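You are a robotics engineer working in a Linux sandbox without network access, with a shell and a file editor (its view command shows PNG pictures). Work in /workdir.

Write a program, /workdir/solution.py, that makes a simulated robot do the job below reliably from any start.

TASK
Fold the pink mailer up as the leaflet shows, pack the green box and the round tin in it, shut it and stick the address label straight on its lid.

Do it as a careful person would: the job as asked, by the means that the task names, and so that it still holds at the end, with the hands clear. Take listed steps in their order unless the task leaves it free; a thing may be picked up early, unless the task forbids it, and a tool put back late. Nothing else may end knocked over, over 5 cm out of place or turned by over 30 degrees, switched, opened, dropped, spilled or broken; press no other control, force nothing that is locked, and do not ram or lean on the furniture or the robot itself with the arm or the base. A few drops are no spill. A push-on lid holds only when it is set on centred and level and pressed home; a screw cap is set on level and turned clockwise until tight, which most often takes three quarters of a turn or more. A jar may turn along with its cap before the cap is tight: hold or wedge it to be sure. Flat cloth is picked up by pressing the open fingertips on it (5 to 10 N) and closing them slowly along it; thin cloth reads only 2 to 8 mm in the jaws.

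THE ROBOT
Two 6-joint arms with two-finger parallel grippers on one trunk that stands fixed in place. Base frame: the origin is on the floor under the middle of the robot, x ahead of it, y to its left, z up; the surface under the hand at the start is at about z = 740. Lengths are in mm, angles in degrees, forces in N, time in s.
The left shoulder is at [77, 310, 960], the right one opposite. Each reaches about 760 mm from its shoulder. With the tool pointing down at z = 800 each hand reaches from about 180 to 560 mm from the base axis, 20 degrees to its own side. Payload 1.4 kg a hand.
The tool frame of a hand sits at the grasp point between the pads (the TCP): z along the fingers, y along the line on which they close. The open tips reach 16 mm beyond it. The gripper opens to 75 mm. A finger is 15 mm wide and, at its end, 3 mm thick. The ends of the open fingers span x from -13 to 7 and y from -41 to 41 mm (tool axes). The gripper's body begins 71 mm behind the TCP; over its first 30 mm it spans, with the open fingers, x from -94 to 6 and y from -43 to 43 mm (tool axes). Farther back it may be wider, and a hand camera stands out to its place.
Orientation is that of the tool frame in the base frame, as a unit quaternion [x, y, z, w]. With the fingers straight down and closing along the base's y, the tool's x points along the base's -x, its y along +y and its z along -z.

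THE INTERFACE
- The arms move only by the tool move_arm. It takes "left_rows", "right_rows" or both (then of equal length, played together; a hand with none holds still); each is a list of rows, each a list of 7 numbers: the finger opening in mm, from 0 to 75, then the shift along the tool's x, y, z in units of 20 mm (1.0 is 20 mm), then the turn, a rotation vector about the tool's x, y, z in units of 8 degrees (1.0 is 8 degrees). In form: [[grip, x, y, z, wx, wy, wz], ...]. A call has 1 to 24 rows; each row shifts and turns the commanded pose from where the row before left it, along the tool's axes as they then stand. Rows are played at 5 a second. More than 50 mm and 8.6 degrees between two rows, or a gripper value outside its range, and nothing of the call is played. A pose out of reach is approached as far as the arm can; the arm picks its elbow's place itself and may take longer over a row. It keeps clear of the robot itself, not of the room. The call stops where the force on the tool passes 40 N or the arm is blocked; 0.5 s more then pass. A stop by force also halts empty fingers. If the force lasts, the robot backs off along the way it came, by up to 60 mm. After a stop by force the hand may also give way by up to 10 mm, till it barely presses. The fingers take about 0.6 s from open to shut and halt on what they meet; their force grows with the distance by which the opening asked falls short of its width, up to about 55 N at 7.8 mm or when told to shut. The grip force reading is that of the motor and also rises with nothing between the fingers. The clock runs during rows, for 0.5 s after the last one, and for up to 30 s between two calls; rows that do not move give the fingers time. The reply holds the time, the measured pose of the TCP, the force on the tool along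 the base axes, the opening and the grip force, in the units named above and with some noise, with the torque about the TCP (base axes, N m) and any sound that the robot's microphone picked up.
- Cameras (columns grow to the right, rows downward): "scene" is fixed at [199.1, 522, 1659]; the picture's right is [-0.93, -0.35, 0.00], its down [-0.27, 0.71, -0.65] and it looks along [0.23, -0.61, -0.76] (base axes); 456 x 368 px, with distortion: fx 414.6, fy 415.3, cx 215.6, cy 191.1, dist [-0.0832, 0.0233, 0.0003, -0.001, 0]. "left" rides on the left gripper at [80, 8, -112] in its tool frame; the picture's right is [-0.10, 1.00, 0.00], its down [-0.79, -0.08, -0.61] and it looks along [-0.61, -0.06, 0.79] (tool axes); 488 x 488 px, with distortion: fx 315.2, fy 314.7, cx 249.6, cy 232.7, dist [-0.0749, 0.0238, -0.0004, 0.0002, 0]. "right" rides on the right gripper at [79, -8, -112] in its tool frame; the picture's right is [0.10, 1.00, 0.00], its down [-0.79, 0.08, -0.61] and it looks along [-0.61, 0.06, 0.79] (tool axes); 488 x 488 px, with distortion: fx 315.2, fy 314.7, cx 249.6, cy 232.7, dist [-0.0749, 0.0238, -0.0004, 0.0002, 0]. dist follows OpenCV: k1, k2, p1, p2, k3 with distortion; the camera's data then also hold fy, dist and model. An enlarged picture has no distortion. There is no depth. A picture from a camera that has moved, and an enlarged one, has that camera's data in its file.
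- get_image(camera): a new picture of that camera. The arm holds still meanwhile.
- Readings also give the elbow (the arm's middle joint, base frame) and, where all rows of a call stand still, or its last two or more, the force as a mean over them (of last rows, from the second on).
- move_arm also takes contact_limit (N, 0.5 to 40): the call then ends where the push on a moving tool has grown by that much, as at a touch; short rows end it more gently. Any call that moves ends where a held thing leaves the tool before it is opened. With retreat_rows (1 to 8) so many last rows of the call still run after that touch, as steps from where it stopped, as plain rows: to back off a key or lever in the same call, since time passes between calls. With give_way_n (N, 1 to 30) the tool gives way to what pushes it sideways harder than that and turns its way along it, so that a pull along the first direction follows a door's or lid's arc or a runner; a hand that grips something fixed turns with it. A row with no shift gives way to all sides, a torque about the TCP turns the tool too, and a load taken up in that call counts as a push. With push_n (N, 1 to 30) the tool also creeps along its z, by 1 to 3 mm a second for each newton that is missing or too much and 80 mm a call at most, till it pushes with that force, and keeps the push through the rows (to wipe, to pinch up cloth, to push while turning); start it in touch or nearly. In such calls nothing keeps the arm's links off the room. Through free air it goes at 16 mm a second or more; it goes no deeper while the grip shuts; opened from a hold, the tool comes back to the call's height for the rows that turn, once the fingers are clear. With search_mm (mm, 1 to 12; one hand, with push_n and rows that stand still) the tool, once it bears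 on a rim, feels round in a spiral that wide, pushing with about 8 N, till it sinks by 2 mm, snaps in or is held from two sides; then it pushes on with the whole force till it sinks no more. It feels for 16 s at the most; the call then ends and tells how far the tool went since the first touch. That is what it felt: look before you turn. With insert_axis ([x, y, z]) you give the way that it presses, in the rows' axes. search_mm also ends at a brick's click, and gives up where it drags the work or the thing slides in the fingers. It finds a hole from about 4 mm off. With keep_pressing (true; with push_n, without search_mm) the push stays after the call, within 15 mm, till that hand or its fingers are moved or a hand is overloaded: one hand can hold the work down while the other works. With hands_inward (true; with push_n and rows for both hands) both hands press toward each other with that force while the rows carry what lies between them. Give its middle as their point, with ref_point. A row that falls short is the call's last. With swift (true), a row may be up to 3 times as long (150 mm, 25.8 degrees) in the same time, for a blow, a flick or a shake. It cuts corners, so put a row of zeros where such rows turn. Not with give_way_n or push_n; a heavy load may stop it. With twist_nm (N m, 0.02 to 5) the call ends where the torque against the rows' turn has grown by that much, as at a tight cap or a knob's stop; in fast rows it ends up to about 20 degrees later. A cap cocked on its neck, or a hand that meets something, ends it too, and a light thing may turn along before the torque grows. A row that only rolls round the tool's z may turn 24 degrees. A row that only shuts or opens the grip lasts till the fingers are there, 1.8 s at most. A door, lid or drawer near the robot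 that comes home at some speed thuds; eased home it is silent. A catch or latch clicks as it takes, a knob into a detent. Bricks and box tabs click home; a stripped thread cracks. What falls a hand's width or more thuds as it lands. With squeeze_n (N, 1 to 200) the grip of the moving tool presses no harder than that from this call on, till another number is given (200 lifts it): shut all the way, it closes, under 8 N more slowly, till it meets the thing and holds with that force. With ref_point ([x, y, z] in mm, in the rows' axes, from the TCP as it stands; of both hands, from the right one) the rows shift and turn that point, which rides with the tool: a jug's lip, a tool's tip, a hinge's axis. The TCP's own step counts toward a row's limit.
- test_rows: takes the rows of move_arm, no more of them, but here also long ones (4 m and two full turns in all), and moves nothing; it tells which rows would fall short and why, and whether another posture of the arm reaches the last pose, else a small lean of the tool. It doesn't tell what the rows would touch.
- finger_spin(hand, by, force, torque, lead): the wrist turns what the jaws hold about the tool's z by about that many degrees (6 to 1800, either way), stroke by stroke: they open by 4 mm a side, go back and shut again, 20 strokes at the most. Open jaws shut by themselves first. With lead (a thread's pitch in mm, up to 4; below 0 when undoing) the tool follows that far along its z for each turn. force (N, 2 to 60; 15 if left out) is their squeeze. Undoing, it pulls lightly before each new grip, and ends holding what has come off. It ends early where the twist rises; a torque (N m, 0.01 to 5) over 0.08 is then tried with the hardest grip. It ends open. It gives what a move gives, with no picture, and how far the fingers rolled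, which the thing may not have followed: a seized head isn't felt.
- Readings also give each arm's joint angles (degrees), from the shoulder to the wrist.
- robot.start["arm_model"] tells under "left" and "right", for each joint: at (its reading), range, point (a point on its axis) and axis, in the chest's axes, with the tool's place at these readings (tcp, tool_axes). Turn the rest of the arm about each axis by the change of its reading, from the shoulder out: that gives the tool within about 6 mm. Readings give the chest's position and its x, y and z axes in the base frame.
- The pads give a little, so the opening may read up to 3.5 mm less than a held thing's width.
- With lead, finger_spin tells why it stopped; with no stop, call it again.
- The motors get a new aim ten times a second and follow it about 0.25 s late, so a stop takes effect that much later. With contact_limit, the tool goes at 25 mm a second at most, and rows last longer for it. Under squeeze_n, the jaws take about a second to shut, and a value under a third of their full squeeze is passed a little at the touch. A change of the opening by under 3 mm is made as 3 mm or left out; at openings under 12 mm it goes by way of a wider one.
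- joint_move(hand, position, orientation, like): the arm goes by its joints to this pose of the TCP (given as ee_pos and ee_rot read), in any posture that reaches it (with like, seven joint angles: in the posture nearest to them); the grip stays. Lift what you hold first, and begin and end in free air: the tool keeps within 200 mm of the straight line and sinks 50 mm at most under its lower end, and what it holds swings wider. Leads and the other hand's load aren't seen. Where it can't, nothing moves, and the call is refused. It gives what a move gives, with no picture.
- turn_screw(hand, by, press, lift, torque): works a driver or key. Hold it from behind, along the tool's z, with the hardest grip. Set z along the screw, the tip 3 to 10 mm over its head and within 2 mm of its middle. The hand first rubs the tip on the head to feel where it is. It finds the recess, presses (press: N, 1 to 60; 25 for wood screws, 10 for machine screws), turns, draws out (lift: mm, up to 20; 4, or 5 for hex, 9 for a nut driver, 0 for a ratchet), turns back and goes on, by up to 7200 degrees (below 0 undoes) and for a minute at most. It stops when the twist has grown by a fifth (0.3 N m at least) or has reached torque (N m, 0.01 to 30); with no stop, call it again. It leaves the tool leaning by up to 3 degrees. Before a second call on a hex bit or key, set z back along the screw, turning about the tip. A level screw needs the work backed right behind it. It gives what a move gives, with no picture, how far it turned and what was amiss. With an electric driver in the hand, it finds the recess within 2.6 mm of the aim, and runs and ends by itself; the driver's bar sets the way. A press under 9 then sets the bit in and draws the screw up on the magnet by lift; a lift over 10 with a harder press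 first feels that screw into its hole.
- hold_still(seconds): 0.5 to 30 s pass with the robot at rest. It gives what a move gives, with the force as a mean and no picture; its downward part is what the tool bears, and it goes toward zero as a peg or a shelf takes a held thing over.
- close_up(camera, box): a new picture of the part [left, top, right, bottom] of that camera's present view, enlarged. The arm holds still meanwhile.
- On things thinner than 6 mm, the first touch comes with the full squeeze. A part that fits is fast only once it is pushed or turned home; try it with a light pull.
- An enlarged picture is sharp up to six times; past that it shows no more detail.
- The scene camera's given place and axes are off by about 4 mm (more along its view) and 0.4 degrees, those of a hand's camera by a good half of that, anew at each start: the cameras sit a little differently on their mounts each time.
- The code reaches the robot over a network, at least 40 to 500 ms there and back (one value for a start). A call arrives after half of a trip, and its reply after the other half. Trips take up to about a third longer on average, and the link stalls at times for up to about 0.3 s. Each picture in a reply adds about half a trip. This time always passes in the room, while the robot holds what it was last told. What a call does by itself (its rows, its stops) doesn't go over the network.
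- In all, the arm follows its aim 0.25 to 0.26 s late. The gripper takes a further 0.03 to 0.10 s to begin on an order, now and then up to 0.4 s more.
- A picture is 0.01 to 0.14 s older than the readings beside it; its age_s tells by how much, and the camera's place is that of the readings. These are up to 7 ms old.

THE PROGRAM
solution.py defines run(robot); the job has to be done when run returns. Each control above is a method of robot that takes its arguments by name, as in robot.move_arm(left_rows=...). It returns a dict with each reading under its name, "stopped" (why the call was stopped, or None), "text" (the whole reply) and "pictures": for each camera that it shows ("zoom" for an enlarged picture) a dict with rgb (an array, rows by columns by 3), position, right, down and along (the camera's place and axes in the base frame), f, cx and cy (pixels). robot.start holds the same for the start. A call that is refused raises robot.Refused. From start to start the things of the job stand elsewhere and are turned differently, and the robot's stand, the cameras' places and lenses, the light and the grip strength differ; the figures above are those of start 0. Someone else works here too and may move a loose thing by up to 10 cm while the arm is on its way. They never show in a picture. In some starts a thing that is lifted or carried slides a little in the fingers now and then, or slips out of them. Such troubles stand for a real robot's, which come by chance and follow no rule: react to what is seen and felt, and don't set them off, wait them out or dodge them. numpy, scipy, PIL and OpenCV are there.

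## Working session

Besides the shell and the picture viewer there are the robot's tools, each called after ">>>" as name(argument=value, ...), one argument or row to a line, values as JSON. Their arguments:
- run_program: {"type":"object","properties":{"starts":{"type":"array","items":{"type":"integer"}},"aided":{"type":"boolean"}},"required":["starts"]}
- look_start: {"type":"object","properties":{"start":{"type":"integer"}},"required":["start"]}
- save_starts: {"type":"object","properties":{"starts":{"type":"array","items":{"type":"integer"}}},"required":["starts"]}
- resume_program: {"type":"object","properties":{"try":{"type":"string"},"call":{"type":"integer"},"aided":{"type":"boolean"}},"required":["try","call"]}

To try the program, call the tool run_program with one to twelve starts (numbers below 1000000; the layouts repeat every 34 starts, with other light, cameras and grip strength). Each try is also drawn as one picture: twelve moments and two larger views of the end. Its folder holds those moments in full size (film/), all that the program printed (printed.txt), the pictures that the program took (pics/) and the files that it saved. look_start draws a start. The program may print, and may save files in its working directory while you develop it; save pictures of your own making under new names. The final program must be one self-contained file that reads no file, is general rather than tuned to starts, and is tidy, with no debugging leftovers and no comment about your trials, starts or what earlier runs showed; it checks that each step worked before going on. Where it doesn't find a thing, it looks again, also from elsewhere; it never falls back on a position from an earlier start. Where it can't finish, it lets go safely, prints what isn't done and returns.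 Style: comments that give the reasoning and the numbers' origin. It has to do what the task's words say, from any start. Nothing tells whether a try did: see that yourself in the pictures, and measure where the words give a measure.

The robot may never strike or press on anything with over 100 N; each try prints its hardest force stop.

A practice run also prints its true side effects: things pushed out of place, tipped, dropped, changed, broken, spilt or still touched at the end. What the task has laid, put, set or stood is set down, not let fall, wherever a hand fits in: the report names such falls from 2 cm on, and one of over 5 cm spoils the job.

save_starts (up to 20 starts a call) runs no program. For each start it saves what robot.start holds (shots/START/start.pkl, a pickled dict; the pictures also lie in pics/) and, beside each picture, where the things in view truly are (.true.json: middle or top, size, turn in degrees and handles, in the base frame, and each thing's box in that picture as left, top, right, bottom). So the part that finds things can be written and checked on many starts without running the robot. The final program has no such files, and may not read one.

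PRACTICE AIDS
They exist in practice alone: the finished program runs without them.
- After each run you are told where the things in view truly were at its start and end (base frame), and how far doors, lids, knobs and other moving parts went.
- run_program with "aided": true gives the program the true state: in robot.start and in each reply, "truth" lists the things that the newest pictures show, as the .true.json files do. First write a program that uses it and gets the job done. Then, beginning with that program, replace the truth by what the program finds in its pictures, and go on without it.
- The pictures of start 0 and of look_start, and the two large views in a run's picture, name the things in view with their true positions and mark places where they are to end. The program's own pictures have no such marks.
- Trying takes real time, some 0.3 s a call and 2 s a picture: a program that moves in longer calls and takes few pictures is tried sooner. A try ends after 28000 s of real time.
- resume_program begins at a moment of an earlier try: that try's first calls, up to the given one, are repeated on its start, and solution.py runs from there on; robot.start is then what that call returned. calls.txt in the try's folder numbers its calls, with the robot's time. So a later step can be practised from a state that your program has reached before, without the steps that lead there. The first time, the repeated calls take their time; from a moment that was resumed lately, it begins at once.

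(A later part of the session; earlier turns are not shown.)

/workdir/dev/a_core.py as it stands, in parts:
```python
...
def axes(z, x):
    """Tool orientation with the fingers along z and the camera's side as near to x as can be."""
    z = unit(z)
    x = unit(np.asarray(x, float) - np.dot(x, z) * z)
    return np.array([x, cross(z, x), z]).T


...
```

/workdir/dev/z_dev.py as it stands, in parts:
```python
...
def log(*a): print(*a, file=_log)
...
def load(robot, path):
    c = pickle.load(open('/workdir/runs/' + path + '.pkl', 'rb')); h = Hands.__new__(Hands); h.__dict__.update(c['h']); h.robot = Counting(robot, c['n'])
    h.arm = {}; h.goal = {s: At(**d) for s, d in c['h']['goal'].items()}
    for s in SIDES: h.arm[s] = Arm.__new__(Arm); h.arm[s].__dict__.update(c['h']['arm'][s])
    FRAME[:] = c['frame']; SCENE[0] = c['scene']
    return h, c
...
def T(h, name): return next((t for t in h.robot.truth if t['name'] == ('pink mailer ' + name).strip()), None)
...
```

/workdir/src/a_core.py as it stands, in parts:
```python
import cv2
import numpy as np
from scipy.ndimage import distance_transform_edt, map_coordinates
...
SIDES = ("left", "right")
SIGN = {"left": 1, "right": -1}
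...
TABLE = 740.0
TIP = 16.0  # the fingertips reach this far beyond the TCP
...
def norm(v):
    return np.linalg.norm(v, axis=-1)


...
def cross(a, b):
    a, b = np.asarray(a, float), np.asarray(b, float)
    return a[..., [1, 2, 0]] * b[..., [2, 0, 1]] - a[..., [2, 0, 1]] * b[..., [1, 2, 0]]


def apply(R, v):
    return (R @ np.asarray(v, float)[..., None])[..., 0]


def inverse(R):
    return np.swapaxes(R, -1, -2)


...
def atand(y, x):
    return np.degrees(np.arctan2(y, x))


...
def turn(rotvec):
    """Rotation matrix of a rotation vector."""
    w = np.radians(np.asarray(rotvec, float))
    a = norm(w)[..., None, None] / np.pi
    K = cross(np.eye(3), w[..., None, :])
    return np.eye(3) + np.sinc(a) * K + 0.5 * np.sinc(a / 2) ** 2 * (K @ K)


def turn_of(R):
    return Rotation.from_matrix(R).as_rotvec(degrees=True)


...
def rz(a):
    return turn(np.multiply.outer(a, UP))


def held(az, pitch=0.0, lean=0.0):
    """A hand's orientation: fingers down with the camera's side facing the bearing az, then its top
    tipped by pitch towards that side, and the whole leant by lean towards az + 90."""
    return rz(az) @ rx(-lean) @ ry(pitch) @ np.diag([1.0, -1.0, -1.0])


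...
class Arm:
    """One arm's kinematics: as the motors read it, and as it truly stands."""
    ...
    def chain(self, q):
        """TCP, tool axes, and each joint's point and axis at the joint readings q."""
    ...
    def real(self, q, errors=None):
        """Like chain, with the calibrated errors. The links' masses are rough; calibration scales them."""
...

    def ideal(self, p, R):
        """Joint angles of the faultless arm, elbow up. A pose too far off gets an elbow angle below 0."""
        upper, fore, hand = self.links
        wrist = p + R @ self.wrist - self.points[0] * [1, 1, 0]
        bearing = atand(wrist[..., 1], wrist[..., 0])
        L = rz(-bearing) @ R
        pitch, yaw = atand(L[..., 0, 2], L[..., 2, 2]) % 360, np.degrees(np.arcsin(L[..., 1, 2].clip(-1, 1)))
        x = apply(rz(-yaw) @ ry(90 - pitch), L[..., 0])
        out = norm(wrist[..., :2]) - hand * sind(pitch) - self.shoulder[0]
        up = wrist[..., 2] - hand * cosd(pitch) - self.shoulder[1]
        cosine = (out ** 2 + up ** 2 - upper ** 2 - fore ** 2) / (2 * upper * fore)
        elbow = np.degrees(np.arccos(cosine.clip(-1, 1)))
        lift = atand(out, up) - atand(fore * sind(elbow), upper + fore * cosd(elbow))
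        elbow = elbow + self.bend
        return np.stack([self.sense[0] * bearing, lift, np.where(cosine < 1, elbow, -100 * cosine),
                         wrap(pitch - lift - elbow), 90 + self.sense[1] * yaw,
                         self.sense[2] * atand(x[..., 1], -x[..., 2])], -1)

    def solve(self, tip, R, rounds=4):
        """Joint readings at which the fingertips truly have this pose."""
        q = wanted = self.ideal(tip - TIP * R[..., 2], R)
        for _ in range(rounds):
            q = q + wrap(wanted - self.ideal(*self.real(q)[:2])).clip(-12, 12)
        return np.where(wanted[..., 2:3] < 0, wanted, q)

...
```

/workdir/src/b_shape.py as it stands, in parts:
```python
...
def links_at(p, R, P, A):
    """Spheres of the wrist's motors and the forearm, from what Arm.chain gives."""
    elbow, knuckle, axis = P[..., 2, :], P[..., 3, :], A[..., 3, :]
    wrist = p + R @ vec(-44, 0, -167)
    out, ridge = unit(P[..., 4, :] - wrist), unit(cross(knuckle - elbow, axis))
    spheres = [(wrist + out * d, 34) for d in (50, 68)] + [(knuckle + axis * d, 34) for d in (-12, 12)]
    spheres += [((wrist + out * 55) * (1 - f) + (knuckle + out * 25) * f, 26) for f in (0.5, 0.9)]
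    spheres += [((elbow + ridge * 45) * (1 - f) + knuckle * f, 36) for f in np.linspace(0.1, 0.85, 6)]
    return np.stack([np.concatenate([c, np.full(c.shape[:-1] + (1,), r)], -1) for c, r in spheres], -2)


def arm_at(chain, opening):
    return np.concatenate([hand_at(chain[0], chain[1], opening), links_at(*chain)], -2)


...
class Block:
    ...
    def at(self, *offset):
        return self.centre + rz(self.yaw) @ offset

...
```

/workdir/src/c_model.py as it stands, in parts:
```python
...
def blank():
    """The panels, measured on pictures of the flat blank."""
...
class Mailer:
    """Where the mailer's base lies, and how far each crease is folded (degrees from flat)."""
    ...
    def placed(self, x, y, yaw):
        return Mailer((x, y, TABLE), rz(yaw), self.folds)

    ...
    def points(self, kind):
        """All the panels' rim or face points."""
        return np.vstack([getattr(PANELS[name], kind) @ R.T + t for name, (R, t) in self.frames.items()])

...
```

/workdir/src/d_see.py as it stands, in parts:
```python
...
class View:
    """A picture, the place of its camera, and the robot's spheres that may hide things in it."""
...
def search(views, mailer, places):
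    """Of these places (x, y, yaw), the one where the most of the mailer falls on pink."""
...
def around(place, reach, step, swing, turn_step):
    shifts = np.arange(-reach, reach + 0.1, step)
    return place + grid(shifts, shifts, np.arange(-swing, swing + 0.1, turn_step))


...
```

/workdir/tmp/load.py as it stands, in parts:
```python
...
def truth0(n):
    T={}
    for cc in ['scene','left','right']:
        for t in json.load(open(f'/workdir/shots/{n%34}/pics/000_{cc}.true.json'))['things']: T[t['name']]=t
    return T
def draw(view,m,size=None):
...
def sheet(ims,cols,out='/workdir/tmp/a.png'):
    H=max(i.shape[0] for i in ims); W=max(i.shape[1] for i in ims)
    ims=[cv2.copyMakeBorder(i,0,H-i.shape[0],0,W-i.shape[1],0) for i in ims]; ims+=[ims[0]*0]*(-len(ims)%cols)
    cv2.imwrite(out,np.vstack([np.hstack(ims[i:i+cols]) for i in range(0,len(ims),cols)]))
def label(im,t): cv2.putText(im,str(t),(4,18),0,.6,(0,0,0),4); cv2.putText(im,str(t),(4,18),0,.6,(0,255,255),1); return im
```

```bash
cd /workdir && python3 - <<'E'
import re
p='src/b_shape.py'; s=open(p).read()
s=s.replace('''    """Spheres of the wrist's motors and the forearm, from what Arm.chain gives."""''','''    """Spheres of the wrist's motors, the forearm, the elbow and the upper arm, from what Arm.chain gives."""''')
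s=s.replace('''    return np.stack([np.concatenate([c, np.full''','''    spheres += [(elbow * (1 - f) + P[..., 1, :] * f, 48) for f in np.linspace(-0.15, 1, 6)]
    return np.stack([np.concatenate([c, np.full''')
open(p,'w').write(s)
E
cat > src/e_hands.py <<'E'


# ---------------------------------------------------------------------------- moving

class At:
    """A point of a hand's way: the middle between the fingertips, the tool's axes, the opening, and
    the force (N) and torque (N mm) that the fingertips are to exert there."""

    def __init__(self, tip, R, grip, push=(0, 0, 0), twist=(0, 0, 0)):
        self.tip, self.R, self.grip = np.array(tip, float), R, grip
        self.push, self.twist = np.array(push, float), np.array(twist, float)

    def but(self, **changes):
        return At(**vars(self) | changes)

    def off(self, *shift, out=0.0, grip=None):
        """Without force, shifted, and drawn back along the fingers by `out`."""
        return At(self.tip + (shift or 0) - out * self.R[:, 2], self.R, self.grip if grip is None else grip)

    def into(self, frame):
        """From the axes of a frame (anything with an origin and R) into the base frame."""
        return At(frame.origin + frame.R @ self.tip, frame.R @ self.R, self.grip, frame.R @ self.push, frame.R @ self.twist)

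    def towards(self, goal, share):
        a, b = vars(self), vars(goal)
        return At(R=self.R @ turn(share * turn_of(self.R.T @ goal.R)), **{k: a[k] + share * (b[k] - a[k]) for k in a if k != "R"})


def stack(way, name):
    return np.array([getattr(at, name) for at in way], float)


class Track:
    """One row for each way point: the joints at rest there, and the command. The joints are springs,
    so the command runs ahead by the torque that the wanted force takes over their stiffness."""

    def __init__(self, arm, way, rests=None):
        self.way = way
        self.rests = arm.solve(stack(way, "tip"), stack(way, "R")) if rests is None else rests
        P, A = arm.real(self.rests)[2:]
        torque = apply(cross(A, stack(way, "tip")[:, None] - P), stack(way, "push")) + apply(A, stack(way, "twist"))
        self.aims = self.rests + np.degrees(torque / 1000 / Arm.STIFFNESS)


class Hands:
    """Moves both hands and takes their pictures, in true (calibrated) coordinates."""

    def __init__(self, robot):
        self.robot, self.reply, self.heard = robot, robot.start, ""
        self.arm = {side: Arm(robot.start, side) for side in SIDES}
        self.aim, self.goal = {}, {side: At(*self.pose(side), self.width(side)) for side in SIDES}
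        self.anchor()

    def joints(self, side):
        return np.array(self.reply[side + "_joint angles"])[Arm.USED]

    def pose(self, side):
        p, R = self.arm[side].real(self.joints(side))[:2]
        return p + TIP * R[:, 2], R

    def width(self, side):
        return float(self.reply[side + "_width"])

    def spheres(self, side):
        return arm_at(self.arm[side].real(self.joints(side)), self.width(side))

    def anchor(self):
        """Rows are steps from the last command, which is unknown at first and after a stop; a joint
        move to where each hand stands makes it known."""
        for side in SIDES:
            q = self.aim[side] = self.joints(side)
            self.goal[side] = At(*self.pose(side), self.goal[side].grip)
            p, R = self.arm[side].chain(q)[:2]
            try:
                self.reply = self.robot.joint_move(hand=side, position=p.tolist(), like=np.insert(q, 2, 0).tolist(),
                                                   orientation=Rotation.from_matrix(R).as_quat().tolist())
            except self.robot.Refused:
                pass  # after a stop the command is the measured pose in any case

    def track(self, side, way, speed):
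        """Straight lines through the way points. A newton moves the command by up to 7 mm, so a
        change of force is spread over several rows too."""
        rows, here = [], self.goal[side]
        for goal in way:
            n = int(np.ceil(max(norm(goal.tip - here.tip) / (0.2 * speed), norm(turn_of(here.R.T @ goal.R)) / 7,
                                norm(goal.push - here.push) / 2.5, 1) - 1e-3))
            rows += [here.towards(goal, (k + 1) / n) for k in range(n)]
            here = goal
        return Track(self.arm[side], rows)

    def play(self, tracks, **options):
        """Plays tracks for one hand or both together. Gives the number of rows that are left when
        the robot stops early, and why it did."""
        length = max(len(track.way) for track in tracks.values())
        for first in range(0, length, 24):
            rows, numbers = {}, {}
            for side, track in tracks.items():
                k = numbers[side] = np.arange(first, min(first + 24, length)).clip(0, len(track.way) - 1)
                p, R = self.arm[side].chain(np.vstack([self.aim[side], track.aims[k]]))[:2]
                back = inverse(R[:-1])
                rows[side + "_rows"] = np.c_[stack(track.way, "grip")[k].clip(0, 75), apply(back, np.diff(p, axis=0)) / 20,
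                                             turn_of(back @ R[1:]) / 8]
            steps = np.vstack(list(rows.values()))
            if norm(steps[:, 1:4]).max() > 2.45 or norm(steps[:, 4:]).max() > 1.06:
                options = options | {"swift": True}
            try:
                self.reply = self.robot.move_arm(**{name: r.tolist() for name, r in rows.items()}, **options)
            except self.robot.Refused as why:
                return length - first, str(why)
            self.heard += "".join(re.findall(r"heard:.*", self.reply["text"]))
            for side, k in numbers.items():
                self.aim[side], self.goal[side] = tracks[side].aims[k[-1]], tracks[side].way[k[-1]]
            why = self.reply["stopped"] or "".join(re.findall(r".*(?:out of reach|short of).*", self.reply["text"]))
            if why:
                done = max(norm(tracks[side].rests[k] - self.joints(side)).argmin() for side, k in numbers.items())
                self.anchor()
                return length - first - done, why
        return 0, None

    def wait(self, seconds):
        self.reply = self.robot.hold_still(seconds=seconds)

    def view(self, camera):
        """A picture from a hand's camera."""
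        self.reply = self.robot.get_image(camera=camera)
        view = View(self.reply["pictures"][camera], np.vstack([self.spheres(side) for side in SIDES]))
        view.side, view.joints = camera, self.joints(camera)
        p, R = self.arm[camera].chain(view.joints)[:2]
        view.mount = R.T @ (view.eye - p), R.T @ view.R
        view.eye, view.R = self.arm[camera].camera(view.joints, view.mount)
        return view
E
python3 - <<'E'
p='/workdir/src/a_core.py'; s=open(p).read()
s=s.replace("import cv2\n","import re\n\nimport cv2\n",1)
s=s.replace('''    def ideal(self, p, R):''','''    def camera(self, q, mount, errors=None):
        """The true place and axes of the hand's camera, from its given ones in the tool's axes."""
        e = self.errors if errors is None else errors
        p, R = self.real(q, e)[:2]
        return p + apply(R, mount[0] + e[27:30]), R @ turn(e[24:27]) @ mount[1]

    def ideal(self, p, R):''')
open(p,'w').write(s)
E
grep -h '  !' runs/0[2-7]*/log.txt | sed 's/[0-9.]\+/N/g' | sort | uniq -c | sort -rn | head -30
python3 - <<'E'
import os; os.chdir('/workdir')
exec(open('tmp/load.py').read())
st=pickle.load(open('shots/5/start.pkl','rb')); L=pickle.load(open('runs/005_start5/log.pkl','rb'))
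print(L[3]['read'].keys(), {k:v for k,v in L[3]['pic'].items() if k!='rgb'})
A={s:Arm(st,s) for s in SIDES}
for l in L[1:45:6]:
    s=l['cam']; q=np.array(l['read'][s+'_joint angles'])[Arm.USED]; p,R=A[s].chain(q)[:2]
    C=np.array([l['pic'][k] for k in('right','down','along')]).T
    print(s,p-l['read'][s+'_ee_pos'],turn_of(R.T@Rotation.from_quat(l['read'][s+'_ee_rot']).as_matrix()),R.T@(l['pic']['position']-p),turn_of(R.T@C))
E
```

```text
     12     ! stops so far: N, the hardest at N N
      6     ! stopped in row N (right hand): the held thing left the tool; the commanded pose is now the measured one
      6     ! right hand out of reach, approached as far as the arm can: row N (row N: the arm would meet the robot's body; short by N mm and N degrees)
      5     ! stopped in row N (right hand): the force on the tool passed its limit at N N (the readings are from after the stop); the commanded pose is now the measured one
      3     ! the right forearm leant on something, up to N N
      3     ! heard: click, click
      2     ! stopped in row N (left hand): the held thing left the tool; the commanded pose is now the measured one
      1     ! left hand out of reach, approached as far as the arm can: row N (row N: the arm would meet the robot's body; short by N mm and N degrees)
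dict_keys(['stopped', 'text', 't', 'left_ee_pos', 'left_ee_rot', 'left_contact_force', 'left_wrist_torque', 'left_width', 'left_grip_force', 'left_joint angles', 'left_elbow', 'right_ee_pos', 'right_ee_rot', 'right_contact_force', 'right_wrist_torque', 'right_width', 'right_grip_force', 'right_joint angles', 'right_elbow', "right joints allow a turn about the tool's z of", 'chest position', 'chest axes', 'truth']) {'position': array([ 201.5, -200.4,  956.3]), 'right': array([-0.8 ,  0.49, -0.35]), 'down': array([0.28, 0.82, 0.5 ]), 'along': array([ 0.53,  0.31, -0.79]), 'f': 315.2, 'cx': 249.6, 'cy': 232.7, 'fy': 314.7, 'dist': array([-0.07,  0.02, -0.  ,  0.  ,  0.  ]), 'model': 'radial', 'age_s': 0.048}
right [ 0.24  0.26 -0.06] [ 0.05  0.12 -0.08] [  79.24   -7.55 -112.33] [-30.52 -27.82  81.12]
right [ 0.18  0.45 -0.01] [ 0.1  -0.03 -0.06] [  80.18   -7.57 -112.46] [-30.7  -27.75  80.98]
right [-0.15  0.27 -0.12] [-0.05 -0.01  0.  ] [  79.93   -7.88 -112.27] [-30.82 -27.67  81.15]
right [-0.09  0.39 -0.02] [0.   0.01 0.08] [  79.59   -7.72 -112.86] [-30.65 -27.8   81.2 ]
left [ 0.09  0.6  -0.02] [ 0.05 -0.01  0.01] [  80.85    7.22 -110.89] [-28.53 -31.41  91.95]
left [-0.11 -0.    0.35] [-0.03  0.06 -0.03] [  79.47    8.57 -110.95] [-28.5  -31.4   91.78]
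left [-0.09  0.28  0.11] [0.03 0.   0.01] [  79.62    7.67 -110.92] [-28.56 -31.26  91.76]
left [0.03 0.2  0.37] [ 0.02 -0.04  0.05] [  80.08    7.74 -110.48] [-28.59 -31.33  91.9 ]
```

```bash
cd /workdir && cat tmp/mkcal.py | head -60; python3 - <<'E'
p='/workdir/src/e_hands.py'; s=open(p).read()
s=s.replace('''            why = self.reply["stopped"] or "".join(re.findall(r".*(?:out of reach|short of).*", self.reply["text"]))
            if why:
                done = max(norm(tracks[side].rests[k] - self.joints(side)).argmin() for side, k in numbers.items())
                self.anchor()
                return length - first - done, why
''','''            stop = re.search(r"(?:stopped in|out of reach).*?row (\\d+).*", self.reply["text"])
            if stop or self.reply["stopped"]:
                why = stop[0] if stop else self.reply["stopped"]
                self.anchor()
                return length - first - (int(stop[1]) - 1 if stop else 0), why
''')
open(p,'w').write(s)
E
cat > src/f_calibrate.py <<'E'


def calibrate(arms, sights, place):
    """Finds the arms' errors and the blank's place (x, y, yaw) with which all sights agree. A sight
    is a hand's view with the flat blank fitted to it. Gives the place and each sight's misfit."""
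    usual, spread, n = np.tile(Arm.USUAL, 2), np.tile(Arm.SPREAD, 2), len(Arm.USUAL)
    # Besides the fit's own doubt, the joints repeat to about 0.4 mm and 0.1 degrees.
    weights = np.array([np.linalg.cholesky(np.linalg.inv(blank.doubt + np.diag([0.16] * 3 + [0.01] * 3))).T for _, blank in sights])
    seen = np.array([(blank.origin - view.eye) @ view.R for view, blank in sights])
    turned = np.array([view.R.T @ blank.R for view, blank in sights])
    joints, *mounts = (np.array(part) for part in zip(*[(view.joints, *view.mount) for view, _ in sights]))
    own = [np.array([view.side == side for view, _ in sights]) for side in SIDES]

    def misfits(x):
        eye, R = np.zeros((len(sights), 3)), np.zeros((len(sights), 3, 3))
        for side, k, errors in zip(SIDES, own, np.split(usual + spread * x[3:], 2)):
            eye[k], R[k] = arms[side].camera(joints[k], [part[k] for part in mounts], errors)
        return apply(weights, np.c_[eye + apply(R, seen) - [*x[:2], TABLE], turn_of(R @ turned @ rz(-x[2]))])

    x = np.r_[place, (np.r_[arms["left"].errors, arms["right"].errors] - usual) / spread]
    trust = np.ones((len(sights), 1))
    for _ in range(3):  # a sight that disagrees with the rest loses its weight
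        x = least_squares(lambda x: np.r_[(trust * misfits(x)).ravel(), x[3:]], x, method="lm", ftol=1e-3).x
        trust = 1 / np.hypot(1, norm(misfits(x)) / 5)[:, None]
    for side, errors in zip(SIDES, np.split(usual + spread * x[3:], 2)):
        arms[side].errors = errors
    return x[:3], norm(misfits(x))
E
cat > tmp/t_cal.py <<'E'
import os; os.chdir('/workdir')
exec(open('tmp/load.py').read())
for n in (5,14):
    st=pickle.load(open(f'shots/{n}/start.pkl','rb')); L=pickle.load(open(f'runs/005_start{n}/log.pkl','rb')); T=truth0(n)
    m0=Mailer((*T['pink mailer']['centre'][:2],740),rz(T['pink mailer']['yaw']+90))
    A={s:Arm(st,s) for s in SIDES}; S=[]; ims=[]; t0=time.time()
    for l in L[1:]:
        s=l['cam']; Q={k:np.array(l['read'][k+'_joint angles'])[Arm.USED] for k in SIDES}
        v=View(l['pic'],np.vstack([arm_at(A[k].real(Q[k]),75) for k in SIDES])); v.side,v.joints=s,Q[s]
        p,R=A[s].chain(v.joints)[:2]; v.mount=R.T@(v.eye-p),R.T@v.R; v.eye,v.R=A[s].camera(v.joints,v.mount)
        g=search([v],m0,around(m0.place,48,8,8,4)); m=fit([v],g,free=(25,25,25,5,5,5),gates=(20,16,12,9,6,4,3,2,1.5))
        S.append((v,m)); ims.append(label(draw(v,m,330),f'{s[0]} {m.found} {m.support:.2f}'))
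    print('fit time',(time.time()-t0)/len(S)); 
    if n==5: sheet(ims[:12]+ims[22:34],6)
    print([f'{m.support:.2f}' for v,m in S])
    S=[x for x in S if x[1].support>.55]
    t0=time.time(); pl,mis=calibrate(A,S,m0.place); print(n,pl,m0.place,time.time()-t0,mis)
    full={s:A[s].errors.copy() for s in SIDES}; print(full)
    M=m0.placed(*pl)
    def work(s):
        k=SIGN[s]; Rs=[held(90*k,p,l) for p in (10,45) for l in (-40,0,40)]+[held(180,20,l) for l in (0,k*-40)]
        Rs=M.R@np.array(Rs); a=Arm(st,s); a.errors=full[s]; q=a.solve(np.tile(M.at(0,70*k,30),(len(Rs),1)),Rs); return q
    def tips(s,e,place):
        p,R=A[s].real(work(s),e)[:2]; mm=m0.placed(*place); return (p+16*R[...,2]-mm.origin)@mm.R
    old=pickle.load(open(f'dev/cal{n}.pkl','rb'))
    for s in SIDES: print('vs old',s,norm(tips(s,full[s],pl)-tips(s,old[s],[*old['frame'][0][:2],atand(old['frame'][1][1,0],old['frame'][1][0,0])])))
    rng=np.random.default_rng(0)
    for k in (4,6,8,10):
        E=[]
        for r in range(3):
            sub=[x for s in SIDES for x in [[y for y in S if y[0].side==s][i] for i in rng.permutation(sum(y[0].side==s for y in S))[:k]]]
            B={s:Arm(st,s) for s in SIDES}; p2,_=calibrate(B,sub,m0.place)
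            E+=[norm(tips(s,B[s].errors,p2)-tips(s,full[s],pl)) for s in SIDES]
        print(k,np.mean(E).round(2),np.max(E).round(2))
E
python3 tmp/t_cal.py
```

```text
import pickle
exec(open('dev/a_core.py').read()); np.set_printoptions(precision=2,suppress=True,linewidth=200)
for sn,o,yaw in(('14',[321,-39.2,740],4.4),('5',[338,-79.3,740],2.2)):
  st=pickle.load(open(f'shots/{sn}/start.pkl','rb')); res=pickle.load(open(f'tmp/res{sn}.pkl','rb')); out={'frame':[np.array(o,float),rz(yaw)]}
  for h in SIDES:
    k=Arm(st,h); D=[r for r in res if r['h']==h and r['n']>60 and r['e']<.3]
    for r in D:
        r['q']=np.array(r['read'][h+'_joint angles'])[Arm.USED]; r['fk']=k.chain(r['q'])[:2]; r['tau']=k.gravity(r['q'])
        r['W']=np.linalg.cholesky(np.linalg.inv(r['cov']+np.diag([.1]*3+[.4]*3)**2)).T
    def err(x,r):
        p,R,_,_=k.real(r['q'],x,r['tau']); p0,R0=r['fk']
        C=R@turn(x[24:27])@R0.T@r['C0']; c=p+R@(R0.T@(r['c0']-p0)+x[27:30])
        return np.r_[turn_of(r['C']@C.T),r['c']-c]
    s=least_squares(lambda x:np.r_[np.concatenate([r['W']@err(x,r) for r in D]),(x-Arm.USUAL)/Arm.SPREAD],Arm.USUAL,loss='soft_l1')
    E=np.array([err(s.x,r) for r in D]); print(sn,h,np.sqrt((E**2).mean(0)),s.x[18:]); out[h]=s.x
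  pickle.dump(out,open(f'dev/cal{sn}.pkl','wb'))
fit time 0.1030521338636225
['0.95', '0.85', '0.79', '0.95', '0.97', '0.94', '0.96', '0.87', '0.77', '0.85', '0.88', '0.81', '0.77', '0.94', '0.31', '0.92', '0.72', '0.94', '0.82', '0.91', '0.94', '0.90', '0.93', '0.93', '0.52', '0.96', '0.95', '0.92', '0.85', '0.98', '1.00', '0.93', '0.98', '0.14', '0.92', '0.89', '0.94', '0.93', '0.20', '0.59', '0.87', '0.89', '0.97', '0.70']
5 [322.74 -70.35   2.95] [338. -79.   2.] 0.7178335189819336 [ 3.2   2.87  9.63  1.79  3.13  5.59  1.97  2.25  1.36  1.87  2.16  2.57  3.11  1.94  3.88  3.42  0.73  2.38  2.02  1.6   2.72  3.55  1.31  2.02  1.94  2.75  3.32  2.95  1.46  2.23  2.74 11.52  2.18  3.71  3.07 10.69
  1.45  1.21  2.87  6.14]
{'left': array([-1.06,  0.37,  0.36,  3.99, -0.41, -3.09,  0.  ,  0.03,  0.16,  0.29,  0.29, -0.  ,  0.  ,  0.  ,  0.  ,  0.09,  0.14,  0.06,  0.15, -1.22,  0.  ,  1.03,  2.88, -2.18, -0.17,  0.09,  0.06,  1.56, -1.27,  0.42]), 'right': array([-0.1 ,  0.22,  0.83,  1.06, -4.57,  2.05,  0.  ,  0.04,  0.01,  0.19,  0.34, -0.  ,  0.  ,  0.  ,  0.  ,  0.1 ,  0.09,  0.08, -0.19, -0.59, -0.  , -1.03, -2.88,  0.21, -0.12, -0.09,  0.09, -0.5 , -2.29, -2.73])}
vs old left [0.74 0.77 1.43 1.22 1.34 2.59 0.92 1.72]
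vs old right [0.65 0.52 0.88 0.99 0.86 1.34 0.48 0.82]
4 2.15 3.73
6 2.16 5.24
8 1.61 4.4
10 1.19 3.12
fit time 0.10732720656828447
['0.96', '0.92', '0.72', '0.98', '0.98', '0.95', '0.90', '0.95', '0.97', '0.72', '0.92', '0.85', '0.93', '0.92', '0.95', '0.94', '0.59', '0.75', '0.97', '0.95', '0.86', '0.90', '0.97', '0.87', '0.74', '0.92', '0.89', '0.85', '0.94', '0.47', '0.92', '0.82', '0.91', '0.93', '0.94', '0.87', '0.97', '0.55', '0.91', '0.18', '0.84', '0.87', '0.94', '0.94']
14 [321.32 -41.65   4.19] [321. -39.   4.] 0.709099292755127 [ 4.29  2.37 12.37  2.03  3.58  1.51  2.65  2.2   1.13  3.73  1.99  2.07  3.68  2.73  1.12  1.24 19.13  2.98  1.68  1.59  2.75  1.85  1.99  1.39  2.27  2.06  2.13  3.53  2.77  2.32  3.29  1.76  1.84  2.09  2.63  0.91
 18.92  1.19  1.76  1.21  1.3   2.01]
{'left': array([-0.83,  0.11,  0.58, -1.38, -2.07,  1.2 ,  0.  ,  0.05,  0.06,  0.26,  0.29,  0.  ,  0.  ,  0.  ,  0.  ,  0.15,  0.16,  0.19, -0.  , -0.9 ,  0.  , -1.72, -1.06,  2.34,  0.33, -0.04,  0.04, -2.18, -1.71,  1.9 ]), 'right': array([ 0.17,  0.59,  0.29, -0.32,  0.82, -2.71,  0.  ,  0.04,  0.04,  0.27,  0.31,  0.  ,  0.  ,  0.  ,  0.  ,  0.12,  0.16,  0.18,  0.02, -1.31,  0.  ,  1.72,  1.06, -1.55, -0.05, -0.07, -0.01, -0.46, -0.22,  1.46])}
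vs old left [0.66 0.41 0.69 1.   0.63 0.78 0.65 0.69]
vs old right [0.87 0.38 0.49 1.66 0.64 0.69 0.53 0.95]
4 2.53 6.27
6 1.53 3.46
8 1.18 3.87
10 1.03 2.66
```

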